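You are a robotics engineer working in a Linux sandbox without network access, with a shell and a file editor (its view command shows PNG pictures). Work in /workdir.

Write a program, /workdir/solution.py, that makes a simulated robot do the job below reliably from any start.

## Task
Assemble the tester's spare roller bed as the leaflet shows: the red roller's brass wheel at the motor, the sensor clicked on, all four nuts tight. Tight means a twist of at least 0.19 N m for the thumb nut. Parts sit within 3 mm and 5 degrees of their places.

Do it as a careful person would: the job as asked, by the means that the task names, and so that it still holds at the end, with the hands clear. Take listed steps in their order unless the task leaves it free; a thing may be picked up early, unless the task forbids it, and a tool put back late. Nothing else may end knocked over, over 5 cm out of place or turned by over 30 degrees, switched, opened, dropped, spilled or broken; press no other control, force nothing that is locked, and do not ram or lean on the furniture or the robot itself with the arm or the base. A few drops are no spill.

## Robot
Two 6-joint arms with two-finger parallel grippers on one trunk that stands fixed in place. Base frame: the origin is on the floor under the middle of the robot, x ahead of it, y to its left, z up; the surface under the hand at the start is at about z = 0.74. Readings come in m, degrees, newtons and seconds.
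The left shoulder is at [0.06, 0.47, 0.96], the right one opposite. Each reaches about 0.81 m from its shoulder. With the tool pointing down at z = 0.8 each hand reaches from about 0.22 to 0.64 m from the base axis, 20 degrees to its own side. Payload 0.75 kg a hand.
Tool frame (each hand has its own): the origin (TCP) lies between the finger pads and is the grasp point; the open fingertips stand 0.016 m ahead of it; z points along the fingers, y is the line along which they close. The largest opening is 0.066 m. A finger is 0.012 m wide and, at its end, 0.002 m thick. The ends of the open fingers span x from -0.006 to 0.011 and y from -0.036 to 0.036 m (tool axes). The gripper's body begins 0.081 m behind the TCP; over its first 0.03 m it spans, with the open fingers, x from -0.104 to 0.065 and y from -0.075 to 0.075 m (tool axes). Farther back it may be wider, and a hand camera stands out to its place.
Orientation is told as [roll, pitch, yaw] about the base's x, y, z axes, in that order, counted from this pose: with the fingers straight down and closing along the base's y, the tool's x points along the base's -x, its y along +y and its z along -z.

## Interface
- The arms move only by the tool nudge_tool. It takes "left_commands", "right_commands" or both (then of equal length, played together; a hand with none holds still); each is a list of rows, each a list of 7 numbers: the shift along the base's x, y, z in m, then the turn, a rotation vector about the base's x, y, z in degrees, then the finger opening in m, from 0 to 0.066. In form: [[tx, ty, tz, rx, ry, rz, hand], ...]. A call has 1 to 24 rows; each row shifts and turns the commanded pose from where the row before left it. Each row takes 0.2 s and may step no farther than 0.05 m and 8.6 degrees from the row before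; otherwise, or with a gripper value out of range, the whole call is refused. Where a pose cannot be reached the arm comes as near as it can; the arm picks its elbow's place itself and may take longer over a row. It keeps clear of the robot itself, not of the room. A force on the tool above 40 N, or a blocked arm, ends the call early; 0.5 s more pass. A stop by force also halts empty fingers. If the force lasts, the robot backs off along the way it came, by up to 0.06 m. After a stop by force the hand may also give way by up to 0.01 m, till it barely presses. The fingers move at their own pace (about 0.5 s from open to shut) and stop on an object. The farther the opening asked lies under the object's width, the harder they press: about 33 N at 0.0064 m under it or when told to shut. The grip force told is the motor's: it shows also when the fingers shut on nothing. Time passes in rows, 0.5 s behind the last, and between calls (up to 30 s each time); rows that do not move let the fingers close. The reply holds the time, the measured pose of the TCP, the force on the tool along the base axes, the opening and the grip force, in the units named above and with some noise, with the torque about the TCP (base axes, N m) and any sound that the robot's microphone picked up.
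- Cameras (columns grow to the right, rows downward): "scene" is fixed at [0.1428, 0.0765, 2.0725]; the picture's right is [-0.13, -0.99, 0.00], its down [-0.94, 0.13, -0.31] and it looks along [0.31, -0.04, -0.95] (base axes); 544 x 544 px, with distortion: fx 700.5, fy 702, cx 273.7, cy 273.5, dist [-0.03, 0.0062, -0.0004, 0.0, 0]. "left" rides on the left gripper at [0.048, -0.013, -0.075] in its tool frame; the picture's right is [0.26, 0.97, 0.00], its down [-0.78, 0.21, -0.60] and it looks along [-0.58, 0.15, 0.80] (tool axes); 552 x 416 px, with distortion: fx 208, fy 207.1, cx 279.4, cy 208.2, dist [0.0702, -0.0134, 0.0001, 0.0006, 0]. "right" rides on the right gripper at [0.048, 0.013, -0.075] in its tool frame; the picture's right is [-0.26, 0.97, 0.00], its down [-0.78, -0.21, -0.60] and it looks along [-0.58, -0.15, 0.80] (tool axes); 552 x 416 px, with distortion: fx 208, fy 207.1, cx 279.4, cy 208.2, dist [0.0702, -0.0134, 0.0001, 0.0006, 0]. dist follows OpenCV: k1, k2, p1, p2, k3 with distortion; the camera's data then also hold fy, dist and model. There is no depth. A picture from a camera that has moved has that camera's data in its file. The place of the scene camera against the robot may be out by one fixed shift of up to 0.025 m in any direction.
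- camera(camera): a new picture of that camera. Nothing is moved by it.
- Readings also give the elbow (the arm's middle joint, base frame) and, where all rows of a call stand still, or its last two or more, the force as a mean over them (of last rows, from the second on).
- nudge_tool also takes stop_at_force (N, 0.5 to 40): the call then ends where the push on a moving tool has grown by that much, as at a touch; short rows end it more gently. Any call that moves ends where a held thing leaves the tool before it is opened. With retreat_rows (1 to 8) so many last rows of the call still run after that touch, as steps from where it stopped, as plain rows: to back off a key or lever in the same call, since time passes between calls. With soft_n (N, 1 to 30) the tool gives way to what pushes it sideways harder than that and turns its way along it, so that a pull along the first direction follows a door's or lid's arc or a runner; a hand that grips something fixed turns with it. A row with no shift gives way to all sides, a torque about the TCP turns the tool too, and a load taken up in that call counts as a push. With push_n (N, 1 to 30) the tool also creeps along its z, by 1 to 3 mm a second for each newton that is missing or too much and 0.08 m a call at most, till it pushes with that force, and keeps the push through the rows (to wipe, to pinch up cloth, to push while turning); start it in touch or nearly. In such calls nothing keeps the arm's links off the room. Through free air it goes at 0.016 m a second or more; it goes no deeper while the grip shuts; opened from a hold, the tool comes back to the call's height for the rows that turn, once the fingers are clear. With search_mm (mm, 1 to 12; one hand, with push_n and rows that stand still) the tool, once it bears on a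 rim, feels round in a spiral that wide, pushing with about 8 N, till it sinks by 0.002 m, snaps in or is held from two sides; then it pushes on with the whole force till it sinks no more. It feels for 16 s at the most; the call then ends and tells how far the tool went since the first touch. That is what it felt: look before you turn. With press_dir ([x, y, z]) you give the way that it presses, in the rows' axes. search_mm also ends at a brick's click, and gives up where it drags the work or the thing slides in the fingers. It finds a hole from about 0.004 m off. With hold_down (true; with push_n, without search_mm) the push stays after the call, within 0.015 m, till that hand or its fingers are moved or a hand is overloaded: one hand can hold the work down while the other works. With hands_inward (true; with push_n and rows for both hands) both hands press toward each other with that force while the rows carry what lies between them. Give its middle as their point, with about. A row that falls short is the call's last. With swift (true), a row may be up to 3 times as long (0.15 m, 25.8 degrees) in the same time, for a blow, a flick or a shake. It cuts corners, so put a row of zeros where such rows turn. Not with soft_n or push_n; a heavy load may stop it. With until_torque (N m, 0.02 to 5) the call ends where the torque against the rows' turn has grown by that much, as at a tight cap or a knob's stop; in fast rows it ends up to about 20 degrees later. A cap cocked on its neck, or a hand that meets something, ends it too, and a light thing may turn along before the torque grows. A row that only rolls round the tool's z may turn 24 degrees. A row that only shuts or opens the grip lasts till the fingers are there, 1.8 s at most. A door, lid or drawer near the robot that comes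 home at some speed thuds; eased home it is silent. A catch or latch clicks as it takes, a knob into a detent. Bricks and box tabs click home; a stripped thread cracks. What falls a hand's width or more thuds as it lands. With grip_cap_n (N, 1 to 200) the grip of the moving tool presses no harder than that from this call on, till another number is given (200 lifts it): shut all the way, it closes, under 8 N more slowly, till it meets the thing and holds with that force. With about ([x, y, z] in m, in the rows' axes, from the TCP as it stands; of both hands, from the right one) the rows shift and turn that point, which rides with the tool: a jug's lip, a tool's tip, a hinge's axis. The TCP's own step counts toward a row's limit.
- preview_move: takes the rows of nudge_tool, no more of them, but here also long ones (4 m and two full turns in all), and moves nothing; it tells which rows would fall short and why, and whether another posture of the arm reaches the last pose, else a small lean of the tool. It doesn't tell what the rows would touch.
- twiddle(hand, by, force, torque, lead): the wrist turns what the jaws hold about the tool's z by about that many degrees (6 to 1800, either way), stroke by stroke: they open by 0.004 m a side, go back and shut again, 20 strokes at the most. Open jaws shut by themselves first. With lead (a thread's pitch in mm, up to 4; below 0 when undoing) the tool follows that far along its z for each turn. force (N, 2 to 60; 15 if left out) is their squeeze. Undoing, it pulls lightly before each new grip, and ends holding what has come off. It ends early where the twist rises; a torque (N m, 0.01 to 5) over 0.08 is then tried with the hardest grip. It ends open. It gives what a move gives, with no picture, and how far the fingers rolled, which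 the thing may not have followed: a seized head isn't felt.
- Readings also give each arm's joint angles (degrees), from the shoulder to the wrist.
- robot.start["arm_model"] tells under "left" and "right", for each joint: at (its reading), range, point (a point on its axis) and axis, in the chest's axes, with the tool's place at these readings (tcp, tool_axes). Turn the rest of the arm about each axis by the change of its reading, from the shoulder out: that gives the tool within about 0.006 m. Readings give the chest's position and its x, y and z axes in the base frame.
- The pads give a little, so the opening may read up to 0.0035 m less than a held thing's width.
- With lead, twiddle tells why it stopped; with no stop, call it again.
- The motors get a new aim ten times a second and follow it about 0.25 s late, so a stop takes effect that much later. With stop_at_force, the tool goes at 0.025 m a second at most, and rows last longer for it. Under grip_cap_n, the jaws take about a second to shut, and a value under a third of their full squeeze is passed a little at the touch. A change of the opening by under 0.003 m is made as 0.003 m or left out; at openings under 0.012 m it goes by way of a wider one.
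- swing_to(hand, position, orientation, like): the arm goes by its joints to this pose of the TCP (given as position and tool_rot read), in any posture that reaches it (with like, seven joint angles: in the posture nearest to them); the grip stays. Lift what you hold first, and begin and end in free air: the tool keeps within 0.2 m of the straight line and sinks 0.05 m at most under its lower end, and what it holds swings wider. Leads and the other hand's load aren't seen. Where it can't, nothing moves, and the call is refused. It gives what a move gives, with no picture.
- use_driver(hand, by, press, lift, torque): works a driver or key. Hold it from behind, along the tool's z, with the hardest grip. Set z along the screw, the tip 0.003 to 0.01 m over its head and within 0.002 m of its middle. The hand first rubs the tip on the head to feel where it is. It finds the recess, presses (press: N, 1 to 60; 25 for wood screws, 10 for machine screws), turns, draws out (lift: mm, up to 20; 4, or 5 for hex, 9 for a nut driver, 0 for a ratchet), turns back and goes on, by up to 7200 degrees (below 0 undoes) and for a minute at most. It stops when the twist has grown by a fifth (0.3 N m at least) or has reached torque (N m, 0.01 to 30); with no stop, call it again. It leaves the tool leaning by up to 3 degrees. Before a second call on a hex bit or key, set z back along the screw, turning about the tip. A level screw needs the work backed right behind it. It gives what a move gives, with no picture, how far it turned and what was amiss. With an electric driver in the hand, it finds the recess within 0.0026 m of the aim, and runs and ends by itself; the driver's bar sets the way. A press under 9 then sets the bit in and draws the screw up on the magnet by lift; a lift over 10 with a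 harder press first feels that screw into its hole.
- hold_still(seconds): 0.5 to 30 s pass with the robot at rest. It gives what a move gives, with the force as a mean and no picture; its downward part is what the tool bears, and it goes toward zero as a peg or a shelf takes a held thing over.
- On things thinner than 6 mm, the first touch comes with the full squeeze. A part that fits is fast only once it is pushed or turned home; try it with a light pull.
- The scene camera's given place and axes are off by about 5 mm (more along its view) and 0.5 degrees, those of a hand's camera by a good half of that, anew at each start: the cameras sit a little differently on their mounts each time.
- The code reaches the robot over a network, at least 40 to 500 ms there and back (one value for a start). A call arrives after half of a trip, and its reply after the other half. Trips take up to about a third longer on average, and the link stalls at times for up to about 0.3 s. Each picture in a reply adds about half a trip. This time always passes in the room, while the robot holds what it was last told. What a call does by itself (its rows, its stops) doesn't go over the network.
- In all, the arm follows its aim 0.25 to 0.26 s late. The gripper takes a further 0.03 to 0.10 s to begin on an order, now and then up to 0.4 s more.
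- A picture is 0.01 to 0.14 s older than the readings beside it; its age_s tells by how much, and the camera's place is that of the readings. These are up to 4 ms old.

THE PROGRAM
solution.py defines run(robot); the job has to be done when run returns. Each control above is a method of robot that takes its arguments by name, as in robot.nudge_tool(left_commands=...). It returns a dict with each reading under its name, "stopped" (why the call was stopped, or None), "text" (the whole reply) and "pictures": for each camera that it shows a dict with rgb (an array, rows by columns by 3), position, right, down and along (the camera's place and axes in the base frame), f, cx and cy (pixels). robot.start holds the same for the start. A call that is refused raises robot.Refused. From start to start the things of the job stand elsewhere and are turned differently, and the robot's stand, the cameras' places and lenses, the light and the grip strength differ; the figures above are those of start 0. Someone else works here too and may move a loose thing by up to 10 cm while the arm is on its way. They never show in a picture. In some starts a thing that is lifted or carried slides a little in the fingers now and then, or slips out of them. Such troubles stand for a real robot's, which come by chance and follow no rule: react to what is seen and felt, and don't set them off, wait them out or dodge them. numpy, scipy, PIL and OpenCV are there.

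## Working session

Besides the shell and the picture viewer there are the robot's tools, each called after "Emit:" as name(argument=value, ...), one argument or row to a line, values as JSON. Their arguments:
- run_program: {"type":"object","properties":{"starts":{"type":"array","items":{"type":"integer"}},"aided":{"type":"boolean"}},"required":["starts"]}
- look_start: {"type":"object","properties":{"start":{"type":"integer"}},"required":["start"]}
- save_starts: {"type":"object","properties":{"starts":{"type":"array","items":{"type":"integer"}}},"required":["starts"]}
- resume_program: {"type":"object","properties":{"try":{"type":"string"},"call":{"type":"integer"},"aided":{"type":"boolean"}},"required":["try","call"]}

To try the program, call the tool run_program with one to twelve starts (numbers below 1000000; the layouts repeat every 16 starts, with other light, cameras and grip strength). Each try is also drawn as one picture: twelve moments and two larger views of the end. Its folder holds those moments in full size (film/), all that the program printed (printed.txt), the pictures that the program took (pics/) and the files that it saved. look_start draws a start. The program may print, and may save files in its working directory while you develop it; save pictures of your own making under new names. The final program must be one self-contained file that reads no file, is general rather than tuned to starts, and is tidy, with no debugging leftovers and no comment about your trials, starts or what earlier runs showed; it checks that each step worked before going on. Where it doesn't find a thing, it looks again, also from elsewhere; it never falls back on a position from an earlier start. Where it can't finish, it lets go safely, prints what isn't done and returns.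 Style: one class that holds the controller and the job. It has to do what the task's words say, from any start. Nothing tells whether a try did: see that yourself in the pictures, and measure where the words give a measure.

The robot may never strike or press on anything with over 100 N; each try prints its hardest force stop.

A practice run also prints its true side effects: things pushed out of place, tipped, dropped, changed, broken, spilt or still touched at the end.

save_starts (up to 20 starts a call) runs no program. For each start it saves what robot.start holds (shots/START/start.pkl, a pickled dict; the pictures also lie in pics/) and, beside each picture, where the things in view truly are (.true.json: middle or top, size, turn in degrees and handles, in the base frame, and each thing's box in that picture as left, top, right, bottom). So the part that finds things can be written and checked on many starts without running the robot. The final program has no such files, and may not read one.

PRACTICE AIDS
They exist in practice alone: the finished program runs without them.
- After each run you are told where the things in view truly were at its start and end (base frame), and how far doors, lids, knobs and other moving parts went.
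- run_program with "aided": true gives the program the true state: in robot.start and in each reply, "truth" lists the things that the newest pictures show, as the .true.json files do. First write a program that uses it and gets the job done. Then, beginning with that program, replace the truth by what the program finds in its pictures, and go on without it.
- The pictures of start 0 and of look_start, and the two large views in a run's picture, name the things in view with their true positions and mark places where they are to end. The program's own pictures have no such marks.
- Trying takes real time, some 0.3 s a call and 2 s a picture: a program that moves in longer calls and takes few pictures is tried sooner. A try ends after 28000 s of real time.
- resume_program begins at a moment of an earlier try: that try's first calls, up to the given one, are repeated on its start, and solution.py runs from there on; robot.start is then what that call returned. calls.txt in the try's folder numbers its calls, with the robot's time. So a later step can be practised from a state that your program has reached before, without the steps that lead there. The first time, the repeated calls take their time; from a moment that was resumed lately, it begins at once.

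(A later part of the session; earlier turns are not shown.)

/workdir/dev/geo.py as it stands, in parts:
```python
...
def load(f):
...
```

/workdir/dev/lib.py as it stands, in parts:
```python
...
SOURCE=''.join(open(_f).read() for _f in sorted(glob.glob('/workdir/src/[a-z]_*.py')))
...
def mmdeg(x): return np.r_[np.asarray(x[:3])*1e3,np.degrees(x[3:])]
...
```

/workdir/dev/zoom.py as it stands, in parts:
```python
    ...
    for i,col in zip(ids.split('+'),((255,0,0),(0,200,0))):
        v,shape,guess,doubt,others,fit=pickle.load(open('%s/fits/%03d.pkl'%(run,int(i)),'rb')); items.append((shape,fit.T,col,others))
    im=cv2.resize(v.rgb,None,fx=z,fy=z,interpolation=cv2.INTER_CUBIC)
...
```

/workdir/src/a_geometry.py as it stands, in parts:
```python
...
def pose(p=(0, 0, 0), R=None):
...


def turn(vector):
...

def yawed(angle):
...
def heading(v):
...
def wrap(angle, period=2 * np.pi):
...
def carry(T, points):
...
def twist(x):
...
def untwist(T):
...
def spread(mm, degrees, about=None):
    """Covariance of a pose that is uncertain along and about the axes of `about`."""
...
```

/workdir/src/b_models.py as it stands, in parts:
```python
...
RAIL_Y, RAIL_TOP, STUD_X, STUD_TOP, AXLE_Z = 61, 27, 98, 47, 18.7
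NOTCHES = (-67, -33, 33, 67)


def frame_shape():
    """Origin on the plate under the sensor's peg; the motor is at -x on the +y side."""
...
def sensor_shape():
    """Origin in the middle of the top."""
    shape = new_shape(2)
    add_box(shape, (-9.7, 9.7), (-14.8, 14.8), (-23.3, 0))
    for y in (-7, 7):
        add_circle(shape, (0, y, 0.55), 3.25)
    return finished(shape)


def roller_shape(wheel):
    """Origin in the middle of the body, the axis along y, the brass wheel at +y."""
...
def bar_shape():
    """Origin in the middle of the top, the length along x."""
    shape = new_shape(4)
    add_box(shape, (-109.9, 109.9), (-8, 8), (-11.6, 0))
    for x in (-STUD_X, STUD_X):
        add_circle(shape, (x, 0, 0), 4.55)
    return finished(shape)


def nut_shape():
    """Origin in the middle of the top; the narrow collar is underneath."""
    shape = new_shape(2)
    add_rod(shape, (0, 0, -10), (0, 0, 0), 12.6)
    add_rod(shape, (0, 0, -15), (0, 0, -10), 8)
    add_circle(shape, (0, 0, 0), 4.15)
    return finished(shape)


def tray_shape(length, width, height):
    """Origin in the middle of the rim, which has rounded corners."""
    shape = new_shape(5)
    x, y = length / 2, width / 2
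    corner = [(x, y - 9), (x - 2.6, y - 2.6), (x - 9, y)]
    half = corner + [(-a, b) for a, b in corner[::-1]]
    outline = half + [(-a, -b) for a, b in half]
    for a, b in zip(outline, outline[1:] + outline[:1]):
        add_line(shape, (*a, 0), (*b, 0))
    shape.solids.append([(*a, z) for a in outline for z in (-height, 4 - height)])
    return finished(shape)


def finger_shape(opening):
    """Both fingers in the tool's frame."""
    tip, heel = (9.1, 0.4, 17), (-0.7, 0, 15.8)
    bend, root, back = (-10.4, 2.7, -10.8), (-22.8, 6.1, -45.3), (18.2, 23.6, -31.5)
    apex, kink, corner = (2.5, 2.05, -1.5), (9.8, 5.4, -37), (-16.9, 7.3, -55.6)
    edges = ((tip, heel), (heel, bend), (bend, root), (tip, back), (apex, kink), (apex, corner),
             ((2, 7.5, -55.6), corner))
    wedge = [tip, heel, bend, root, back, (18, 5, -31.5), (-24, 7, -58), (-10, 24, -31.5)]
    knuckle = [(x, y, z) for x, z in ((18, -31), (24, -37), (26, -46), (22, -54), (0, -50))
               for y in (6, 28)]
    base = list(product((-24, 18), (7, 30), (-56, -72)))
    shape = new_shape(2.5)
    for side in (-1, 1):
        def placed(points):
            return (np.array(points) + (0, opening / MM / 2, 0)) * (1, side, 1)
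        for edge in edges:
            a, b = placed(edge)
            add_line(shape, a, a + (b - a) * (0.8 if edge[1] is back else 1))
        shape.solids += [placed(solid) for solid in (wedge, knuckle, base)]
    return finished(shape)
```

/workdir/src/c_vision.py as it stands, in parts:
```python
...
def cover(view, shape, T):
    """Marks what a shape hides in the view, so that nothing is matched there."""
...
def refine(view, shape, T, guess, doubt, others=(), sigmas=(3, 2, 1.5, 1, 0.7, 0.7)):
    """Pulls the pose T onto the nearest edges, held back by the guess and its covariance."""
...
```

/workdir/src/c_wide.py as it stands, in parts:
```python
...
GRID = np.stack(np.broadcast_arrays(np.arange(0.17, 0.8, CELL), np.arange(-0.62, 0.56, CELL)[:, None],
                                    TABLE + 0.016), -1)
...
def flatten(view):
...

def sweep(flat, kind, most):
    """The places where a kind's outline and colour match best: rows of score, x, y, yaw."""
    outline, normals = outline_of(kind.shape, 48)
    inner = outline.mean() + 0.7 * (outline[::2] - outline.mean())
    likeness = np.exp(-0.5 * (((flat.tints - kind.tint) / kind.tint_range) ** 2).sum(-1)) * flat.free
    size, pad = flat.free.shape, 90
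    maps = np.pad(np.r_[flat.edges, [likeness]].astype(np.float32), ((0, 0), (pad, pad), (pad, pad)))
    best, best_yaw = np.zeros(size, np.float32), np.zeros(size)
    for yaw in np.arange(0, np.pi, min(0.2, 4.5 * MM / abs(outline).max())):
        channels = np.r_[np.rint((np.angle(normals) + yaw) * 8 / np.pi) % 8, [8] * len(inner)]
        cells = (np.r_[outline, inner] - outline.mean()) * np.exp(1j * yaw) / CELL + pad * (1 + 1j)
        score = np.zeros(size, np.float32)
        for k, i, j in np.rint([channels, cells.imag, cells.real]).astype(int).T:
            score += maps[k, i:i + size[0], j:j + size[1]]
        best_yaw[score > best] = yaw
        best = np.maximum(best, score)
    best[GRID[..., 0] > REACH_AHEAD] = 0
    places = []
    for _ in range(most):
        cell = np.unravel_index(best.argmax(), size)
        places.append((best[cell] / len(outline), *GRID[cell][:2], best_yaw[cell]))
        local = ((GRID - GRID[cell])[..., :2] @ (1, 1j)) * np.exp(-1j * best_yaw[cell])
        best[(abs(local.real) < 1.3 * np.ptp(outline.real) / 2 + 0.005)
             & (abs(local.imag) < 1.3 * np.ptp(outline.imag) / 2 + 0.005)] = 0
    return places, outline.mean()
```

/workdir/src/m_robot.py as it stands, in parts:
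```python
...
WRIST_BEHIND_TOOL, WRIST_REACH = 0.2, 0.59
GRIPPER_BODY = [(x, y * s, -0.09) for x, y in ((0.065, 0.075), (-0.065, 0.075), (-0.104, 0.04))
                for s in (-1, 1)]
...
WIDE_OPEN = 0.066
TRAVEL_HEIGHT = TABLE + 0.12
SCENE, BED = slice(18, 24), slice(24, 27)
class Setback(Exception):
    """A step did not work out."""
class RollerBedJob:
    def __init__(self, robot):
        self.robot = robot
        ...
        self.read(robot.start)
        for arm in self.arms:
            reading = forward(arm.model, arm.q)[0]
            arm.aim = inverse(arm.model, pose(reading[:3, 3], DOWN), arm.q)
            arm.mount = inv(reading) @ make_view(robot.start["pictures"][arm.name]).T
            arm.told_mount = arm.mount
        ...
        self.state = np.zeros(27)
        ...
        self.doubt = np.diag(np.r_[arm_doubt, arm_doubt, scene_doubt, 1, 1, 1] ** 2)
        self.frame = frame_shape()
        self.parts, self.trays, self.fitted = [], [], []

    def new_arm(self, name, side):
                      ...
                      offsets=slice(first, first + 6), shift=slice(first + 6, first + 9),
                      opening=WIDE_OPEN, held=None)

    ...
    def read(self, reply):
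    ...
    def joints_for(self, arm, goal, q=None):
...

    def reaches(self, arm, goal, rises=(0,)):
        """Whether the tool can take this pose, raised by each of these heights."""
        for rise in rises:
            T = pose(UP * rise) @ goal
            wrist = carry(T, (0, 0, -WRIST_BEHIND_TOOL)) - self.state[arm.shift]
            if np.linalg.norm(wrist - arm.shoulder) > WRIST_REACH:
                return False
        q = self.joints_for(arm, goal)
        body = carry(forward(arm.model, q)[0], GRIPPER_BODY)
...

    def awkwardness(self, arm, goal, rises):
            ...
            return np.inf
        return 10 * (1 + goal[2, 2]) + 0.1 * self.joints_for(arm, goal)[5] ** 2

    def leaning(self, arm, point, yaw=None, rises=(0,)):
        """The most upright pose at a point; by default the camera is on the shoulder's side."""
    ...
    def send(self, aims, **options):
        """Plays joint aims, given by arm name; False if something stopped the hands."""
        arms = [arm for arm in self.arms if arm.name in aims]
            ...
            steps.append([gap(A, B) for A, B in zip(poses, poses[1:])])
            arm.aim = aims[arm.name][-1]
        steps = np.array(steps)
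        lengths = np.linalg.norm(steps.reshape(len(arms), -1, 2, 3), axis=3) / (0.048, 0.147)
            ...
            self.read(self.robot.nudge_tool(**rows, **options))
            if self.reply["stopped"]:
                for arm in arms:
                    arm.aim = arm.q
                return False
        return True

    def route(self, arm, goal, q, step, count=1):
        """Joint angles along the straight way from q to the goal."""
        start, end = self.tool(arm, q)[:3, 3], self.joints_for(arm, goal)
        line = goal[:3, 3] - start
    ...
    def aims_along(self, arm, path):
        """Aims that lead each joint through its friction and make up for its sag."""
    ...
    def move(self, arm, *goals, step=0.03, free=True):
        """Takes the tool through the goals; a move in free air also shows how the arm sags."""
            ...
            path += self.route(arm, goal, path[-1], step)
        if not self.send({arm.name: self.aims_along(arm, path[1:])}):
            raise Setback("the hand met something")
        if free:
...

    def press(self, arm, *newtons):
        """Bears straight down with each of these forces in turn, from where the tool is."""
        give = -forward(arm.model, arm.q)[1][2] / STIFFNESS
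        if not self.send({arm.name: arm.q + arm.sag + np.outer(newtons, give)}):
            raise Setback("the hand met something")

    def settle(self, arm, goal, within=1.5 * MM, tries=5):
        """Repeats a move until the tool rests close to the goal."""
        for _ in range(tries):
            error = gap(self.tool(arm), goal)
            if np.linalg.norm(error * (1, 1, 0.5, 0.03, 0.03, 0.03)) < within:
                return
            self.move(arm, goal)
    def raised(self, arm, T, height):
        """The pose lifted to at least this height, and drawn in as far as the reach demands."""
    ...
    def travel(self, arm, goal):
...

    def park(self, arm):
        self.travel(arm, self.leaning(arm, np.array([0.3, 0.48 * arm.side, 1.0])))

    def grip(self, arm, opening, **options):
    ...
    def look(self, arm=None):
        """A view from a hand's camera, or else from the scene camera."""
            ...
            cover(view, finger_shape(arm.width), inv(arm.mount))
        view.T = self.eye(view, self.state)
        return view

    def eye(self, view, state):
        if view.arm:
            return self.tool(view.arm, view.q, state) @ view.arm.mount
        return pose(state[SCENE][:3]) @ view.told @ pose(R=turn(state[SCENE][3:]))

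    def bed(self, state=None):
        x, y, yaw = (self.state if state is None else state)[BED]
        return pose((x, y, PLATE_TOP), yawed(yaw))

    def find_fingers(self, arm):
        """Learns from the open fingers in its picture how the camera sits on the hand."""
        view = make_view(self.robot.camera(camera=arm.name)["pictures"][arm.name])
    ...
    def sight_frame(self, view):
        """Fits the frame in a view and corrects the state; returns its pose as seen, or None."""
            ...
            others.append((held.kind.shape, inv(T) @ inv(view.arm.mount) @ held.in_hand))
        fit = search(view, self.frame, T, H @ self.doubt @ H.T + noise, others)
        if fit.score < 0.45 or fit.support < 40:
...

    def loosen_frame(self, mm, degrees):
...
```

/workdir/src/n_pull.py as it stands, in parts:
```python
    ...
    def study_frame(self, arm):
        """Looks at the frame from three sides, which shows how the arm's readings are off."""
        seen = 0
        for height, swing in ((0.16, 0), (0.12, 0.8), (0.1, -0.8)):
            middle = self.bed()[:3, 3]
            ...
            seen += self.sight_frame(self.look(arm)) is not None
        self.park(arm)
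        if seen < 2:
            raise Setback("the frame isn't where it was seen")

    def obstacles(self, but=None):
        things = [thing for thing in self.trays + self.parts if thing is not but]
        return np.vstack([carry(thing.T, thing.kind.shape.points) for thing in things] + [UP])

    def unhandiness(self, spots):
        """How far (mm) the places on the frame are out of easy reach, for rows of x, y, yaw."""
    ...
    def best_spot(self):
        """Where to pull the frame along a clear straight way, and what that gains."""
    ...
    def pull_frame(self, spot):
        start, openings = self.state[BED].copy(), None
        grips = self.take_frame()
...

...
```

View /workdir/pics/a.png

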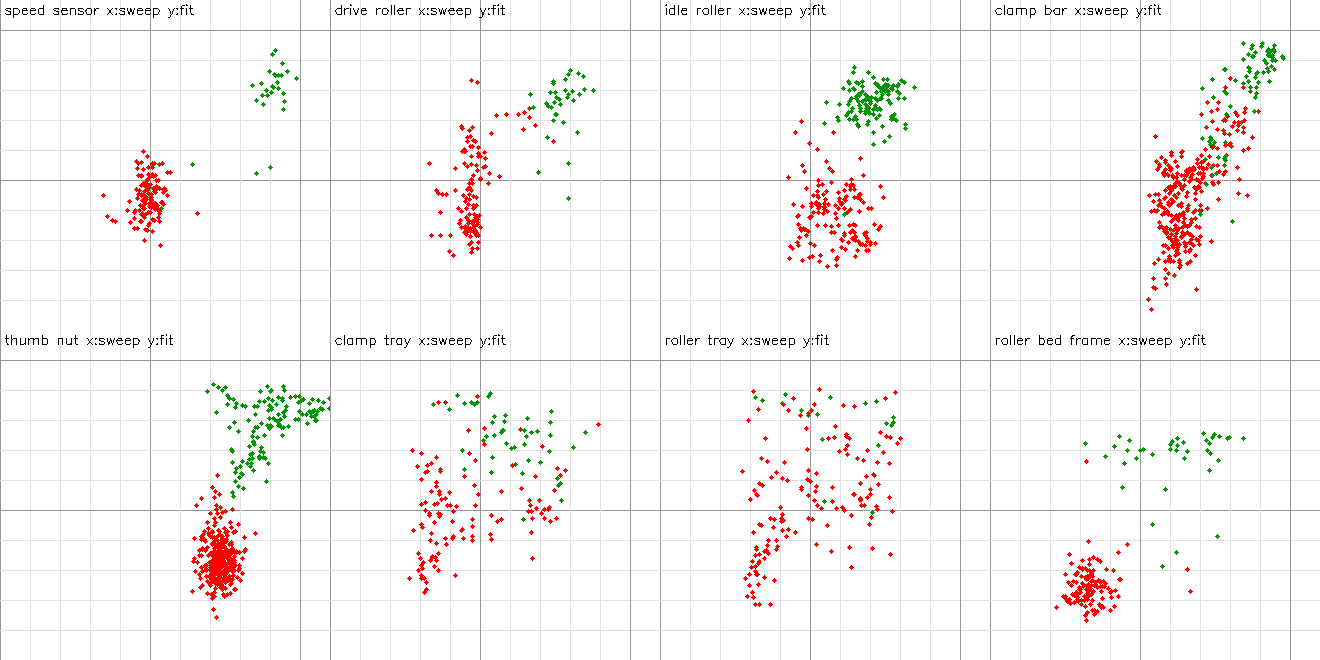

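```bash
cd /workdir; git init -q 2>/dev/null; cp -r src dev/src_ctx4a; python3 - <<'E'
p='src/b_models.py'; s=open(p).read()
a=s.index("def tray_shape"); b=s.index("def finger_shape"); s=s[:a]+s[b:]
s=s.replace("NOTCHES = (-67, -33, 33, 67)\n","NOTCHES = (-67, -33, 33, 67)\nSENSOR_HEIGHT, BAR_HEIGHT, NUT_HEIGHT, THREAD_PITCH = 23.3, 11.6, 15, 1.25\n")
s=s.replace("(-23.3, 0))","(-SENSOR_HEIGHT, 0))").replace("(-11.6, 0))","(-BAR_HEIGHT, 0))").replace("(0, 0, -15), (0, 0, -10), 8","(0, 0, -NUT_HEIGHT), (0, 0, -10), 8")
open(p,'w').write(s.rstrip('\n')+'\n\n\n')

p='src/c_wide.py'; s=open(p).read()
s=s.replace("def sweep(flat, kind, most):",'''def likeness(flat, tint, tolerance):
    return np.exp(-0.5 * (((flat.tints - tint) / tolerance) ** 2).sum(-1)) * flat.free


def sweep(flat, kind, most):''')
s=s.replace('''    likeness = np.exp(-0.5 * (((flat.tints - kind.tint) / kind.tint_range) ** 2).sum(-1)) * flat.free
    size, pad = flat.free.shape, 90
    maps = np.pad(np.r_[flat.edges, [likeness]].astype(np.float32), ((0, 0), (pad, pad), (pad, pad)))
''','''    size, pad = flat.free.shape, 90
    maps = np.r_[flat.edges, [likeness(flat, *kind.tint)]].astype(np.float32)
    maps = np.pad(maps, ((0, 0), (pad, pad), (pad, pad)))
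''')
s=s.replace("    return places, outline.mean()\n",'''    return places


def spot(view, flat, kind, most):
    """The likeliest things of a kind in a view; a good one has a merit of 1.4 or more."""
    found = []
    for match, x, y, yaw in sweep(flat, kind, most):
        footing = pose((x, y, TABLE), yawed(yaw))
        guesses = [inv(view.T) @ footing @ stance for stance in kind.stances]
        fits = [refine(view, kind.shape, T, T, spread(3, kind.tilt)) for T in guesses]
        fit = max(fits, key=lambda fit: fit.score)
        found.append(Record(kind=kind, footing=footing, T=view.T @ fit.T, merit=match + fit.score))
    return found


def tray_points(flat):
    """Points along the rims of the yellow trays, and others that mark the ground they cover."""
    yellow = (likeness(flat, *TRAY_TINT) > 0.2).astype(np.uint8)
    for operation, size in ((cv2.MORPH_CLOSE, 15), (cv2.MORPH_OPEN, 25)):
        yellow = cv2.morphologyEx(yellow, operation, np.ones((size, size), np.uint8))
    trays = np.zeros_like(yellow)
    for contour in cv2.findContours(yellow, cv2.RETR_EXTERNAL, cv2.CHAIN_APPROX_SIMPLE)[0]:
        cv2.fillConvexPoly(trays, cv2.convexHull(contour), 1)
    rims = trays > cv2.erode(trays, np.ones((3, 3), np.uint8))
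    return np.r_[GRID[rims][::2] - UP * 0.003, GRID[::8, ::8][trays[::8, ::8] > 0] - UP * 0.03]
''')
open(p,'w').write(s)
E
cat > src/d_kinds.py <<'E'
# The kinds of part. A grip is the tool's pose in the part's frame: `grips` serve to fit the part,
# `rough_grips` only to lay it down elsewhere, in one of its `rests`. `stances` are the ways it may
# be found lying, `alike` the turns that leave it the same, `tilt` its angles' doubt in degrees.

def turned(yaw=0, pitch=0, roll=0):
    roll, pitch, yaw = np.radians([roll, pitch, yaw])
    return pose(R=yawed(yaw) @ turn((roll, 0, 0)) @ turn((0, pitch, 0)))


def grip_at(tips, yaw, pitch=0, roll=0):
    """The grip whose lower fingertip corner is at this height (mm); angles in degrees."""
    height = tips + 6 * abs(np.sin(np.radians(pitch)))
    return pose(UP * height * MM) @ turned(yaw, pitch, roll) @ pose((0, 0, 0.016), DOWN)


def lying(shape, T, height):
    """The turned pose T, centred over the origin and resting on a support this high (mm)."""
    main, everything = carry(T, shape.solids[0]), carry(T, np.vstack(shape.solids))
    return pose((*-main.mean(0)[:2], height * MM - everything[:, 2].min())) @ T


def width_in(shape, grip):
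    return np.ptp(carry(inv(grip), shape.solids[0])[:, 1])


def frame_kind():
    shape = frame_shape()
    return Record(name="frame", shape=shape, tint=((-0.26, 0.06, -0.5), (0.12, 0.1, 0.35)),
                  stances=[lying(shape, turned(yaw), 2) for yaw in (0, 180)], tilt=(0.5, 0.5, 2))


def sensor_kind():
    shape = sensor_shape()
    grips = [grip_at(-15, yaw, pitch) for yaw in (90, -90) for pitch in range(-24, 25, 8)]
    return Record(name="sensor", shape=shape, tint=((-0.27, 0.53, -0.53), (0.2, 0.2, 0.4)),
                  stances=[lying(shape, pose(), 2)], tilt=(1, 1, 8), alike=[pose(), turned(180)],
                  grips=grips, rough_grips=grips, rests=[(pose(), 0)], gape=16 * MM)


def roller_kind(name, wheel, tint):
    shape = roller_shape(wheel)
    grips = [pose((0, 0.006 * wheel, 0)) @ grip_at(0, yaw, pitch, roll) @ pose((0, 0, 0.008))
             for yaw in (-90, 90) for pitch in range(-30, 31, 6) for roll in (-12, 0, 12)]
    stances = [pose(UP * 0.016) @ turned(yaw) for yaw in ((0, 180) if wheel else (0,))]
    alike = [turned(yaw, pitch) for yaw in ((0,) if wheel else (0, 180)) for pitch in range(-24, 25, 4)]
    return Record(name=name, shape=shape, tint=tint, stances=stances, tilt=(1.5, 0.01, 5),
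                  alike=alike, grips=grips, rough_grips=grips, rests=[(pose(), 0)], gape=14 * MM)


def bar_kind():
    shape = bar_shape()
    on_edge = pose(UP * -BAR_HEIGHT / 2 * MM) @ turned(roll=90)
    leans = list(product((0, 180), range(-36, 37, 12), range(-24, 25, 6)))
    rough_grips = ([grip_at(-7.5, *lean) for lean in leans]
                   + [on_edge @ grip_at(-2, *lean) for lean in leans])
    rests = [(turned(roll=roll), cost)
             for roll, cost in ((0, 0), (-40, 0), (-140, 0), (-90, 20))]
    return Record(name="clamp bar", shape=shape, tint=((0, 0.04, -0.05), (0.08, 0.1, 0.3)),
                  stances=[lying(shape, pose(), 8), lying(shape, turned(roll=-90), 2)],
                  tilt=(6, 2, 3), alike=[pose(), turned(180)],
                  grips=[grip_at(-9.5, yaw, pitch) for yaw in (0, 180) for pitch in range(-30, 31, 6)],
                  rough_grips=rough_grips, rests=rests, gape=13 * MM)


def nut_kind():
    shape = nut_shape()
    yaws = range(0, 360, 15)
    grips = [grip_at(-11, yaw, pitch) for yaw in yaws for pitch in range(-32, 33, 8)]
    return Record(name="thumb nut", shape=shape, tint=((0.18, -0.7, -0.4), (0.2, 0.3, 0.6)),
                  stances=[lying(shape, pose(), 2)], tilt=(1, 1, 0.01),
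                  alike=[turned(yaw) for yaw in yaws],
                  grips=grips, rough_grips=grips, rests=[(pose(), 0)], gape=12 * MM)


FRAME, SENSOR, BAR, NUT = frame_kind(), sensor_kind(), bar_kind(), nut_kind()
DRIVE_ROLLER = roller_kind("red roller", True, ((1, -0.07, -0.7), (0.25, 0.2, 0.4)))
IDLE_ROLLER = roller_kind("idle roller", False, ((0.02, 0.04, -1.1), (0.12, 0.12, 0.3)))
TRAY_TINT = (0.16, -0.72, -0.35), (0.12, 0.2, 0.35)

STUDS = np.array([(x, y, STUD_TOP) for x in (-STUD_X, STUD_X) for y in (-RAIL_Y, RAIL_Y)]) * MM
LEAFLET = [(kind, pose(np.multiply(place, MM))) for kind, place in (
    (SENSOR, (0, 0, SENSOR_HEIGHT)),
    (DRIVE_ROLLER, (NOTCHES[0], 0, AXLE_Z)),
    *((IDLE_ROLLER, (x, 0, AXLE_Z)) for x in NOTCHES[1:]),
    *((BAR, (0, y, RAIL_TOP + BAR_HEIGHT)) for y in (RAIL_Y, -RAIL_Y)),
    *((NUT, stud / MM + UP * NUT_HEIGHT) for stud in STUDS))]

E
python3 - <<'E'
p='/workdir/src/m_robot.py'; s=open(p).read()
def rep(a,b):
    global s
    assert a in s,a
    s=s.replace(a,b)
rep('''        self.frame = frame_shape()
        self.parts, self.trays, self.fitted = [], [], []
''','''        self.parts, self.fitted, self.misses, self.trays = [], [], [], np.zeros((0, 3))
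''')
rep("opening=WIDE_OPEN, held=None)","opening=WIDE_OPEN, held=None, parked=False)")
rep('''        for rise in rises:
            T = pose(UP * rise) @ goal
            wrist = carry(T, (0, 0, -WRIST_BEHIND_TOOL)) - self.state[arm.shift]
            if np.linalg.norm(wrist - arm.shoulder) > WRIST_REACH:
                return False
''','''        if any(self.stretch(arm, pose(UP * rise) @ goal) > WRIST_REACH for rise in rises):
            return False
''')
rep('''    def reaches(self''','''    def stretch(self, arm, goal):
        wrist = carry(goal, (0, 0, -WRIST_BEHIND_TOOL)) - self.state[arm.shift]
        return np.linalg.norm(wrist - arm.shoulder)

    def reaches(self''')
rep('''        return 10 * (1 + goal[2, 2]) + 0.1 * self.joints_for(arm, goal)[5] ** 2
''','''        return (10 * (1 + goal[2, 2]) + 0.1 * self.joints_for(arm, goal)[5] ** 2
                + 15 * max(0, self.stretch(arm, goal) - 0.56))
''')
rep('''            arm.aim = aims[arm.name][-1]
''','''            arm.aim, arm.parked = aims[arm.name][-1], False
''')
rep('''            if self.reply["stopped"]:
                for arm in arms:
                    arm.aim = arm.q
                return False
''','''            if self.reply["stopped"]:
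                for arm in self.arms:
                    arm.aim = arm.q
                return False
            if "short by" in self.reply["text"]:
                for arm in arms:
                    arm.aim = arm.q + arm.sag
                return False
''')
rep('''False if something stopped the hands."""''','''False if the hands were stopped or fell short."""''')
rep('''aims_along(arm, path[1:])}):
            raise Setback("the hand met something")''','''aims_along(arm, path[1:])}):
            raise Setback(self.reply["stopped"] or "a place is out of reach")''')
rep('''np.outer(newtons, give)}):
            raise Setback("the hand met something")
''','''np.outer(newtons, give)}):
            raise Setback(self.reply["stopped"] or "a place is out of reach")

    def roll(self, arm, degrees, step=8, **options):
        """Turns the last joint alone, clockwise as seen from above; False if it was stopped."""
        angles = np.r_[np.linspace(0, degrees, int(abs(degrees) / step) + 2)[1:], degrees, degrees]
        aims = arm.aim - np.outer(np.radians(angles), arm.side * np.eye(6)[5])
        return self.send({arm.name: aims}, **options)
''')
rep('''    def park(self, arm):
        self.travel(arm, self.leaning(arm, np.array([0.3, 0.48 * arm.side, 1.0])))
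''','''    def park(self, but=None):
        for arm in self.arms:
            if arm is not but and not arm.parked:
                self.travel(arm, self.leaning(arm, np.array([0.3, 0.48 * arm.side, 1.0])))
                arm.parked = True
''')
rep('''        view.T = self.eye(view, self.state)
        return view
''','''        view.T = self.eye(view, self.state)
        if not arm:
            for other in self.arms:
                cover(view, self.bulk(other), inv(view.T))
        return view

    def bulk(self, arm):
        """An arm as three rough solids."""
        tool, cube = self.tool(arm), 0.04 * np.array(list(product((-1, 1), repeat=3)))
        elbow, wrist = self.reply[arm.name + "_elbow"], carry(tool, (0, 0, -WRIST_BEHIND_TOOL))
        hand = np.r_[GRIPPER_BODY, cube / 2, cube + (0.07, 0, -0.08)]
        return Record(solids=[np.r_[cube + arm.shoulder, cube + elbow], np.r_[cube + elbow, cube + wrist],
                              np.r_[cube + wrist, carry(tool, hand)]])
''')
rep("search(view, self.frame, T,","search(view, FRAME.shape, T,")
open(p,'w').write(s)

p='/workdir/src/n_pull.py'; s=open(p).read()
rep('''        seen = 0
        for height''','''        self.park(but=arm)
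        seen = 0
        for height''')
rep('''        self.park(arm)
        if seen''','''        if seen''')
rep('''        things = [thing for thing in self.trays + self.parts if thing is not but]
        return np.vstack([carry(thing.T, thing.kind.shape.points) for thing in things] + [UP])
''','''        parts = [carry(part.T, part.kind.shape.points) for part in self.parts if part is not but]
        return np.vstack([*parts, self.trays, UP])
''')
rep("start, openings = self.state[BED].copy(), None","start = self.state[BED].copy()")
rep('''        for arm in self.arms:
            self.park(arm)
''','''        self.park()
''')
s+='''
    def bring_frame_near(self):
        for _ in range(3):
            spot, gain = self.best_spot()
            if gain < 6:
                return
            self.park()
            self.pull_frame(spot)
            self.find_frame()
'''
open(p,'w').write(s)
E
cat > src/m_seek.py <<'E'

    # Finding things

    def overviews(self):
        """Views of the table: the scene camera's, then more and more from the raised hands."""
        self.park()
        yield self.look()
        for arm in self.arms[::-1]:
            self.park(but=arm)
            arm.opening = WIDE_OPEN
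            for bearing, distance in product((0.35, 0.9), (0.6, 0.45, 0.3)):
                point = arm.shoulder + yawed(-arm.side * bearing) @ (distance, 0, 0.03)
                self.travel(arm, self.leaning(arm, point))
                yield self.look(arm)

    def find_frame(self):
        for view in self.overviews():
            if self.doubt[BED, BED].max() < 0.1 and self.sight_frame(view) is not None:
                return
            best = max(spot(view, flatten(view), FRAME, 2), key=lambda frame: frame.merit)
            state, doubt = self.state.copy(), self.doubt.copy()
            self.state[BED] = *best.T[:2, 3], heading(best.T[:3, 0])
            self.loosen_frame(30, 3)
            if best.merit > 0.7 and self.sight_frame(view) is not None:
                return
            self.state, self.doubt = state, doubt
        raise Setback("the frame wasn't found")

    def spot_parts(self, view, kinds):
        """Adds the loose parts of these kinds that show in the view."""
        bed = inv(view.T) @ self.bed()
        cover(view, Record(solids=FRAME.shape.solids[1:]), bed)
        for part in self.fitted:
            cover(view, part.kind.shape, bed @ part.seat)
        flat = flatten(view)
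        if not view.arm:
            self.trays = tray_points(flat)
        for kind in kinds:
            wanted = sum(k is kind for k, _ in LEAFLET[len(self.fitted):])
            found = spot(view, flat, kind, wanted + 3) if wanted else []
            for part in found:
                part.merit -= 0.15 * sum(k is kind and np.linalg.norm((T - part.footing)[:2, 3]) < 0.015
                                         for k, T in self.misses)
            found.sort(key=lambda part: -part.merit)
            self.parts += [part for part in found[:wanted] if part.merit > 1.25]

    def survey(self):
        self.park()
        self.parts = []
        self.spot_parts(self.look(), (SENSOR, DRIVE_ROLLER, IDLE_ROLLER, BAR, NUT))

    def find(self, kind):
        """The likeliest loose part of a kind; if none is known, looks for one all over the table."""
        views = self.overviews()
        while not any(part.kind is kind for part in self.parts):
            view = next(views, None)
            if view is None:
                raise Setback(f"no {kind.name} was found")
            self.spot_parts(view, [kind])
        return next(part for part in self.parts if part.kind is kind)
E
cat > src/o_handle.py <<'E'

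    # Picking up and putting down

    def sight_part(self, view, part, guesses, mm, tilt):
        """Updates a part's pose with the best fit near any of the guesses."""
        near = [other for other in self.parts
                if other is not part and np.linalg.norm((other.T - part.T)[:3, 3]) < 0.12]
        fits = [search(view, part.kind.shape, inv(view.T) @ T, spread(mm, tilt),
                       [(other.kind.shape, inv(T) @ other.T) for other in near]) for T in guesses]
        fit = max(fits, key=lambda fit: fit.score)
        if fit.score < 0.5 or fit.support < 15:
            self.misses.append((part.kind, part.footing))
            raise Setback(f"the {part.kind.name} isn't where it was seen")
        part.T = view.T @ fit.T

    def sight_held(self, view):
        arm, part = view.arm, view.arm.held
        doubt = spread((2, 0.3, 2), (1.5, 3, 1), about=inv(part.in_hand) @ pose((0, 0, 0.01)))
        fit = search(view, part.kind.shape, inv(arm.mount) @ part.in_hand, doubt)
        if fit.score < 0.45:
            raise Setback(f"the {part.kind.name} doesn't sit in the hand as it should")
        part.in_hand = arm.mount @ fit.T

    def crowding(self, goal, opening, obstacles):
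        """How much nearer than 6 mm the open fingers or the gripper's body come to something."""
        x, y, z = carry(inv(goal), obstacles).T / MM
        half = opening / MM / 2
        fingers = np.max([abs(x - 2) - 10, half - abs(y), abs(y) - half - 9 + 0.43 * z, z - 17], 0)
        body = np.max([abs(x + 12) - 92, abs(y) - 75, z + 75], 0)
        table = (carry(goal, GRIPPER_BODY)[:, 2].min() - TABLE) / MM - 20
        return max(0, 6 - min(fingers.min(), body.min(), table))

    def best_seat(self, arm, seats, grip):
        """Among equal seats on the frame, the handiest for this grip, and its cost."""
        costs = [self.awkwardness(arm, self.bed() @ seat @ grip, (0, 0.03)) for seat in seats]
        return seats[np.argmin(costs)], min(costs)

    def choose_grip(self, part, grips, seats=None):
        """The handiest arm and grip to take a part with, and to seat it with; None if there is none."""
        obstacles, options = self.obstacles(but=part), []
        for arm, grip in product(self.arms, grips):
            goal = part.T @ grip
            if goal[2, 2] < -0.7:
                options.append((self.awkwardness(arm, goal, (0, 0.03)) + 15 * goal[2, 1] ** 2, arm, grip))
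        best, lowest = None, 30
        for cost, arm, grip in sorted(options, key=lambda option: option[0]):
            if cost < lowest:
                opening = width_in(part.kind.shape, grip) + part.kind.gape
                cost += self.crowding(part.T @ grip, opening, obstacles)
            if cost < lowest and seats:
                cost += self.best_seat(arm, seats, grip)[1]
            if cost < lowest:
                best, lowest = (arm, grip), cost
        return best

    def hover(self, part, seats):
        """Brings a hand over a part; returns it, its grip, and whether that grip can seat the part."""
        direct = self.choose_grip(part, part.kind.grips, seats)
        choice = direct or self.choose_grip(part, part.kind.rough_grips)
        if not choice:
            self.misses.append((part.kind, part.footing))
            raise Setback(f"the {part.kind.name} is out of reach")
        arm, grip = choice
        self.park(but=arm)
        arm.opening = WIDE_OPEN
        self.travel(arm, self.raised(arm, part.T @ grip, part.T[2, 3] + 0.075))
        return arm, grip, direct is not None

    def pick(self, arm, part, grip):
        kind = part.kind
        width = width_in(kind.shape, grip)
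        self.sight_part(self.look(arm), part, [part.T], 3, kind.tilt)
        arm.opening = width + kind.gape
        self.move(arm, self.raised(arm, part.T @ grip @ pose((0, 0, -0.03)), 0))
        self.sight_part(self.look(arm), part, [part.T], 1.5, np.minimum(kind.tilt, 2))
        goal = part.T @ grip
        self.move(arm, goal, step=0.015)
        self.settle(arm, goal, within=1.2 * MM, tries=3)
        self.grip(arm, 0)
        if not width / 2 < arm.width < width + 3 * MM:
            raise Setback(f"the {kind.name} wasn't gripped")
        part.in_hand = inv(self.tool(arm)) @ part.T
        part.in_hand[1, 3] = inv(grip)[1, 3]
        arm.held = part
        self.move(arm, self.raised(arm, self.tool(arm), goal[2, 3] + 0.04), step=0.015)

    def free_place(self, arm):
        """The tool's pose that lays the held part on a clear and handy piece of the table."""
        part, options = arm.held, []
        corners = carry(part.in_hand, np.vstack(part.kind.shape.solids))
        tips = np.array(list(product((-0.006, 0.009), (-arm.width / 2 - 0.007, arm.width / 2 + 0.007), [0.016])))
        obstacles = np.r_[self.obstacles(but=part), carry(self.bed(), FRAME.shape.points[::4])][:, :2]
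        spots = np.array(list(product(np.arange(0.26, 0.5, 0.02), arm.side * np.arange(0.1, 0.44, 0.02))))
        for (rest, cost), yaw in product(part.kind.rests, range(0, 360, 30)):
            goal = turned(yaw) @ rest @ inv(part.in_hand)
            held, body = carry(goal, np.r_[corners, tips]), carry(goal, GRIPPER_BODY)
            floor = min(held[:, 2].min(), body[:, 2].min() - 0.012)
            drop = held[:len(corners), 2].min() - floor
            footprint = np.r_[held, body[body[:, 2] < floor + 0.08]][:, :2]
            sides = ConvexHull(footprint).equations
            beyond = (obstacles @ sides[:, :2].T + sides[:, 2]) - (spots @ sides[:, :2].T)[:, None]
            room = np.min([beyond.max(2).min(1), spots[:, 0] + held[:, 0].min() - 0.17,
                           0.52 - abs(spots[:, 1]) - abs(held[:, 1]).max()], 0)
            distance = np.linalg.norm(spots - arm.shoulder[:2], axis=1)
            costs = 300 * (0.035 - room).clip(0) + 10 * abs(distance - 0.4)
            goal = pose((*spots[costs.argmin()], TABLE - floor)) @ goal
            if goal[2, 2] < -0.5:
                options.append((cost + costs.min() + 300 * drop + self.awkwardness(arm, goal, (0, 0.05)), goal))
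        cost, goal = min(options, key=lambda option: option[0], default=(np.inf, None))
        if cost == np.inf:
            raise Setback(f"there is no place to lay the {part.kind.name} down")
        return goal

    def set_down(self, arm):
        goal = self.free_place(arm)
        self.travel(arm, pose(UP * 0.025) @ goal)
        self.settle(arm, pose(UP * 0.015) @ goal, within=3 * MM)
        self.move(arm, goal, step=0.005, free=False)
        self.let_go(arm)

    def let_go(self, arm):
        self.press(arm, 0)
        arm.held = None
        self.grip(arm, arm.width + 0.008)
        self.move(arm, self.raised(arm, self.tool(arm) @ pose((0, 0, -0.03)), 0), step=0.01)

    # Fitting the parts

    def aim_at(self, arm, seat):
        """Looks at the held part and the frame; returns the tool's pose that seats the part."""
        view = self.look(arm)
        self.sight_held(view)
        bed = self.sight_frame(view)
        if bed is None:
            raise Setback("the frame isn't where it was seen")
        return bed @ seat @ inv(arm.held.in_hand)

    def approaches(self, arm, seat, mouth):
        """Again and again lines the held part up over the mouth of its seat, later a little aside."""
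        self.settle(arm, pose(UP * (mouth + 0.007)) @ self.aim_at(arm, seat), within=3 * MM)
        for attempt in range(10):
            aside = yawed(2.4 * attempt) @ (1.2 * MM * (attempt > 2), 0, 0)
            goal = pose(aside) @ self.aim_at(arm, seat)
            above = pose(UP * (mouth + 0.004)) @ goal
            self.settle(arm, above, within=0.8 * MM)
            yield goal
            self.move(arm, pose(UP * 0.002) @ above, step=0.004, free=False)
        raise Setback(f"the {arm.held.kind.name} won't go on")

    def lower(self, arm, goal, height):
        """Lowers the held part to this height over its seat; whether it got there."""
        self.move(arm, pose(UP * (height - 0.003)) @ goal, step=0.004, free=False)
        return gap(goal, self.tool(arm))[2] < height + 0.004

    def looks_seated(self, arm, seat):
        return gap(self.aim_at(arm, seat), self.tool(arm))[2] < 0.004

    def holds_fast(self, arm):
        """Tries the held part with a light pull."""
        here = self.tool(arm)
        self.move(arm, pose(UP * 0.006) @ here, step=0.003, free=False)
        return gap(here, self.tool(arm))[2] < 0.0025

    def click_sensor(self, arm, seat):
        for goal in self.approaches(arm, seat, 0.008):
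            if self.lower(arm, goal, 0.001):
                for force in (25, 32):
                    self.press(arm, 8, 16, 22, force, force, force)
                    if "snap" in self.reply["text"]:
                        return
                if self.holds_fast(arm):
                    return

    def lay_roller(self, arm, seat):
        for goal in self.approaches(arm, seat, 0.014):
            if self.lower(arm, goal, 0) and self.looks_seated(arm, seat):
                return

    def lay_bar(self, arm, seat):
        for goal in self.approaches(arm, seat, 0.02):
            if self.lower(arm, goal, 0.011) and self.lower(arm, goal, 0) and self.looks_seated(arm, seat):
                return

    def start_nut(self, arm, seat):
        for goal in self.approaches(arm, seat, 0):
            self.lower(arm, goal, -0.001)
            stud = pose(carry(goal, arm.held.in_hand[:3, 3]))
            self.move(arm, *(stud @ pose(UP * -0.003) @ turned(-angle) @ inv(stud) @ goal
                             for angle in (8, 16, 24)), free=False)
            if self.holds_fast(arm):
                return

    def fit_part(self, kind, seat):
        seats = [seat @ T for T in kind.alike]
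        for _ in range(4):
            part = self.find(kind)
            view = self.look(self.hover(part, seats)[0])
            self.sight_part(view, part, [part.footing @ stance for stance in kind.stances], (6, 6, 5), kind.tilt)
            arm, grip, direct = self.hover(part, seats)
            self.pick(arm, part, grip)
            if direct:
                break
            self.set_down(arm)
            self.survey()
        else:
            raise Setback(f"the {kind.name} can't be gripped so that it fits")
        self.sight_held(self.look(arm))
        part.seat = self.best_seat(arm, seats, inv(part.in_hand))[0]
        self.travel(arm, self.raised(arm, self.bed() @ part.seat @ inv(part.in_hand), PLATE_TOP + 0.085))
        methods = {SENSOR.name: self.click_sensor, BAR.name: self.lay_bar, NUT.name: self.start_nut}
        methods.get(kind.name, self.lay_roller)(arm, part.seat)
        part.turned = 0
        self.parts = [other for other in self.parts if other is not part]
        self.fitted.append(part)
        self.let_go(arm)
E
cat > src/p_nuts.py <<'E'

    # Screwing the nuts down

    def twist_on(self, arm):
        return self.reply[arm.name + "_ft_torque"][2]

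    def take_nut(self, arm, nut, tool):
        """Centres the upright tool on a nut that is on its stud, and grips it."""
        sunk = min(0.5 + THREAD_PITCH * nut.turned / 360, STUD_TOP - RAIL_TOP - BAR_HEIGHT)
        view = self.look(arm)
        guess = inv(view.T) @ self.bed() @ pose(UP * -sunk * MM) @ nut.seat
        fit = search(view, NUT.shape, guess, spread((3, 3, 1), (0.5, 0.5, 0.01)))
        if fit.score < 0.45:
            raise Setback("the nut doesn't show on its stud")
        goal = pose((view.T @ fit.T)[:3, 3]) @ grip_at(-11, np.degrees(heading(-tool[:3, 0])))
        if gap(goal, self.tool(arm))[2] > 0.01:
            self.settle(arm, pose(UP * 0.02) @ goal)
        self.settle(arm, goal, within=1.2 * MM)
        self.grip(arm, 0)
        if not 0.02 < arm.width < 0.028:
            raise Setback("the nut wasn't gripped")
        self.press(arm, 0)

    def run_nut(self, arm, nut):
        """One long stroke; whether the nut came up against something."""
        for _ in range(2):
            before = arm.q[5]
            free = self.roll(arm, STROKE / 2, until_torque=0.15)
            nut.turned += abs(np.degrees(arm.q[5] - before))
            if not free or self.twist_on(arm) > 0.2:
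                return True
        return False

    def wring_nut(self, arm):
        """Turns on in small steps until the nut is tight or the pads slip; returns the highest twist."""
        highest = 0
        for _ in range(8):
            self.roll(arm, 4, step=2)
            highest = max(highest, self.twist_on(arm))
            if highest > FULL_TWIST:
                break
        return highest

    def screw_down(self, nut):
        top = (self.bed() @ nut.seat)[:3, 3]
        arm = min(self.arms, key=lambda arm: np.linalg.norm(top - arm.shoulder))
        above = pose(top + UP * 0.03) @ grip_at(-11, np.degrees(heading(top - arm.shoulder)) + STROKE / 2)
        if self.stretch(arm, above) > WRIST_REACH + 0.01:
            raise Setback("the nut is out of reach")
        self.park(but=arm)
        arm.opening = NUT_GAPE
        self.travel(arm, above)
        snug, twists = False, []
        for _ in range(20):
            self.take_nut(arm, nut, above)
            if snug:
                twists.append(self.wring_nut(arm))
                snug = twists[-1] > 0.17
            else:
                snug = self.run_nut(arm, nut)
            self.grip(arm, NUT_GAPE)
            if max(twists, default=0) > FULL_TWIST or sum(t > SURE_TWIST for t in twists) > 2:
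                self.move(arm, pose(UP * 0.03) @ self.tool(arm), step=0.01)
                return
            self.roll(arm, arm.side * np.degrees(arm.aim[5]) - STROKE / 2)
        raise Setback("the nut doesn't get tight")

    # The job

    def recover(self):
        """Puts away what a hand holds, withdraws, and looks at everything anew."""
        for arm in self.arms:
            self.grip(arm, arm.opening)
            if arm.held and arm.width > 0.005:
                self.move(arm, self.raised(arm, self.tool(arm), TRAVEL_HEIGHT), step=0.01)
                self.set_down(arm)
            arm.held = None
            if arm.opening == 0:
                self.grip(arm, min(arm.width + 0.008, WIDE_OPEN))
        self.park()

    def persist(self, step, *arguments):
        """Does a step; after a setback it starts afresh, a few times over."""
        for attempt in range(7):
            try:
                if attempt:
                    self.recover()
                    self.loosen_frame(3, 1)
                    self.find_frame()
                    self.survey()
                return step(*arguments)
            except (Setback, self.robot.Refused) as setback:
                reason = setback
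        raise Setback(reason)

    def calibrate(self):
        for arm in self.arms:
            self.find_fingers(arm)
        self.find_frame()
        for arm in self.arms:
            self.study_frame(arm)
        self.find_frame()
        self.survey()

    def assemble(self):
        done = 0
        try:
            self.persist(self.calibrate)
            self.persist(self.bring_frame_near)
            for done, (kind, seat) in enumerate(LEAFLET):
                self.persist(lambda: len(self.fitted) > done or self.fit_part(kind, seat))
                if kind is NUT:
                    self.persist(self.screw_down, self.fitted[-1])
            print("The roller bed is assembled.")
        except Setback as setback:
            print(f"Stopped: {setback}. Not done:", ", ".join(kind.name for kind, _ in LEAFLET[done:]))
        self.recover()


def run(robot):
    RollerBedJob(robot).assemble()
E
sed -i 's/^SCENE, BED = .*/STROKE, NUT_GAPE = 300, 0.037\nSURE_TWIST, FULL_TWIST = 0.27, 0.36\n&/' src/m_robot.py
cat > dev/hook.py <<'E'
exec(open('/workdir/dev/lib.py').read())
LOG=[]; WATCH=True
def say(*a):
    print(*a,file=open('log.txt','a'))
class Counted:
    def __init__(s,robot,n=0): s._r=robot; s.n=n; s.start=robot.start; s.Refused=robot.Refused; s.truth=[]; s.last=None
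    def __getattr__(s,k):
        f=getattr(s._r,k)
        def g(**kw):
            r=f(**kw); s.n+=1; s.last=r
            if r.get('truth'): s.truth=r['truth']
            if r.get('stopped') and 'torque grew' not in r['stopped']: say(s.n,'STOPPED',r['stopped'][:110])
            for l in r.get('text','').splitlines():
                if k!='camera' and not l.startswith(('time','left_','right_','chest','left joints','right joints','stopped')): say(s.n,'TEXT',l[:200])
            return r
        return g
_search=search
def N(): return JOB.robot.n if 'JOB' in globals() else 0
def search(view,shape,guess,doubt,others=(),**k):
    t=time.time(); fit=_search(view,shape,guess,doubt,others,**k)
    i=len(LOG); LOG.append(1)
    say(N(),'   fit%d'%i,getattr(shape,'name','fingers'),'score %.2f sup %.0f'%(fit.score,fit.support),mmdeg(untwist(inv(guess)@fit.T)))
    os.makedirs('fits',exist_ok=True)
    d={k:v for k,v in vars(view).items() if k not in('image','arm','rgb','free')}
    d['rgb']=cv2.imencode('.jpg',view.rgb,[1,95])[1]; d['free']=cv2.imencode('.png',view.free.astype(np.uint8))[1]
    nm=lambda s:getattr(s,'name',None) or s
    pickle.dump((d,nm(shape),guess,doubt,[(nm(s),T) for s,T in others],fit),open('fits/%03d.pkl'%i,'wb'))
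    return fit
def truth_pose(o):
    T=pose(o['centre'],yawed(np.radians(o['yaw']))); n=o['name']
    if 'frame' in n: T=T@pose((0,-0.0185,0)); T[2,3]=PLATE_TOP
    up={'speed sensor':0.0117,'thumb nut':0.0075,'clamp bar':0.0058}.get(n,0)
    return T@pose((0,-0.008*(n=='drive roller'),up))
class Pk(pickle.Pickler):
    def persistent_id(s,o):
        for n,k in KINDS.items():
            if o is k: return n
class Un(pickle.Unpickler):
    def persistent_load(s,n): return KINDS[n]
def checkpoint(job,name):
    r=job.robot; d=dict(vars(job)); d.pop('robot'); Pk(open('ck_%s.pkl'%name,'wb')).dump((d,r.n,r.truth))
def restore(robot,path):
    global JOB
    d,n,tr=Un(open(path,'rb')).load(); JOB=job=RollerBedJob.__new__(RollerBedJob); vars(job).update(d); job.robot=Counted(robot,n); job.robot.truth=tr; return job
def tell_truth(j,names=None):
    j.look(); tr=j.robot.truth; F=[truth_pose(o) for o in tr if 'frame' in o['name']]
    for o in tr:
        if F and o['name'] in KINDS and o['name']!='roller bed frame':
            p=carry(inv(F[0]),o['centre'])*1e3
            if abs(p[0])<130 and abs(p[1])<100 and (names is None or names in o['name']): say('   TRUE',o['name'],p,'yaw %.0f'%wrap(o['yaw']-np.degrees(heading(F[0][:3,0])),360),'tilt',o['tilt'])
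def watch(name,before=None,after=None):
    f=getattr(RollerBedJob,name)
    def g(s,*a,**k):
        if before:
            m=before(s,*a,**k)
            if m is not None: say(N(),name,*m)
        try: r=f(s,*a,**k)
        except Setback as e:
            if not getattr(e,'told',0): e.told=1; say(N(),'SETBACK in',name,':',e)
            raise
        if after: say(N(),' ',name,'->',*after(s,r,*a,**k))
        return r
    setattr(RollerBedJob,name,g)
def _ck(s,tag): checkpoint(s,str(N())); return tag,'t%.0f'%s.reply['time']
def lean_of(T): return 'lean %.0f roll %.0f yaw %.0f'%(np.degrees(np.arccos(np.clip(-T[2,2],-1,1))),np.degrees(np.arcsin(T[2,1])),np.degrees(heading(-T[:3,0])))
watch('fit_part',lambda s,k,seat:_ck(s,'==== %s %s'%(k.name,seat[:2,3]*1e3)))
watch('screw_down',lambda s,n:_ck(s,'===='),lambda s,r,n:('turned %.0f'%n.turned,))
watch('bring_frame_near',lambda s:_ck(s,'===='),lambda s,r:(s.state[BED],'unhandy %.1f'%s.unhandiness(s.state[BED][None])[0]))
watch('calibrate',lambda s:('====',)); watch('recover',lambda s:_ck(s,''))
watch('best_spot',None,lambda s,r:(s.state[BED],r[0],'%.1f'%r[1])); watch('find_frame',None,lambda s,r:(s.state[BED],))
watch('spot_parts',None,lambda s,r,v,k:[v.arm.name if v.arm else 'scene']+['%s(%.0f %.0f %.2f)'%(p.kind.name[:1]+p.kind.name[-3:],*p.T[:2,3]*1e3,p.merit) for p in s.parts])
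watch('pick',lambda s,a,p,g:(a.name,p.T[:3,3]*1e3,'tilt %.0f'%np.degrees(np.arccos(min(1,p.T[2,2]))),lean_of(p.T@g)),lambda s,r,a,p,g:(a.width,mmdeg(untwist(g@p.in_hand))))
watch('free_place',None,lambda s,r,a:(r[:3,3],lean_of(r)))
watch('lower',None,lambda s,r,a,g,h:(r,mmdeg(gap(pose(UP*h)@g,s.tool(a))),lean_of(g),s.reply[a.name+'_force']))
watch('looks_seated',None,lambda s,r,*a:(r,)); watch('holds_fast',None,lambda s,r,*a:(r,))
watch('run_nut',None,lambda s,r,a,n:(a.name,r,'%.0f'%n.turned,a.width,s.twist_on(a))); watch('wring_nut',None,lambda s,r,a:(r,a.width))
for _n in('move','press','take_nut','take_frame','sight_part','sight_held','aim_at','hover','find'): watch(_n)
def run(robot):
    global JOB
    t=time.time(); JOB=j=RollerBedJob(Counted(robot)); j.assemble(); tell_truth(j); say('END t%.0f real %.0f cpu %.0f'%(j.reply['time'],time.time()-t,time.process_time()))
E
cat >> dev/lib.py <<'E'
KINDS={'speed sensor':SENSOR,'drive roller':DRIVE_ROLLER,'idle roller':IDLE_ROLLER,'clamp bar':BAR,'thumb nut':NUT,'roller bed frame':FRAME}
for _k in KINDS.values(): _k.shape.name=_k.name
def load_fit(run,i):
    d,shape,guess,doubt,others,fit=pickle.load(open('%s/fits/%03d.pkl'%(run,int(i)),'rb')); v=Record(**d); v.arm=None
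    v.rgb=cv2.imdecode(v.rgb,1); v.free=cv2.imdecode(v.free,0)>0; v.image=cv2.GaussianBlur(np.sqrt(v.rgb.astype(np.float32)/255+0.02),(0,0),0.6)
    sh=lambda n:[k.shape for k in KINDS.values() if k.name==n][0] if isinstance(n,str) else n
    return v,sh(shape),guess,doubt,[(sh(s),T) for s,T in others],fit
E
sed -i "s/pickle.load(open('%s\/fits\/%03d.pkl'%(run,int(i)),'rb'))/load_fit(run,i)/" dev/showfits.py dev/zoom.py
echo "exec(open('/workdir/dev/hook.py').read())" > solution.py; python3 -c "exec(open('/workdir/dev/hook.py').read()); print(len(SOURCE.splitlines()))"; df -h /workdir | tail -1
```

```text
1405
/dev/vda        252G  2.6G   79G   4% /
```

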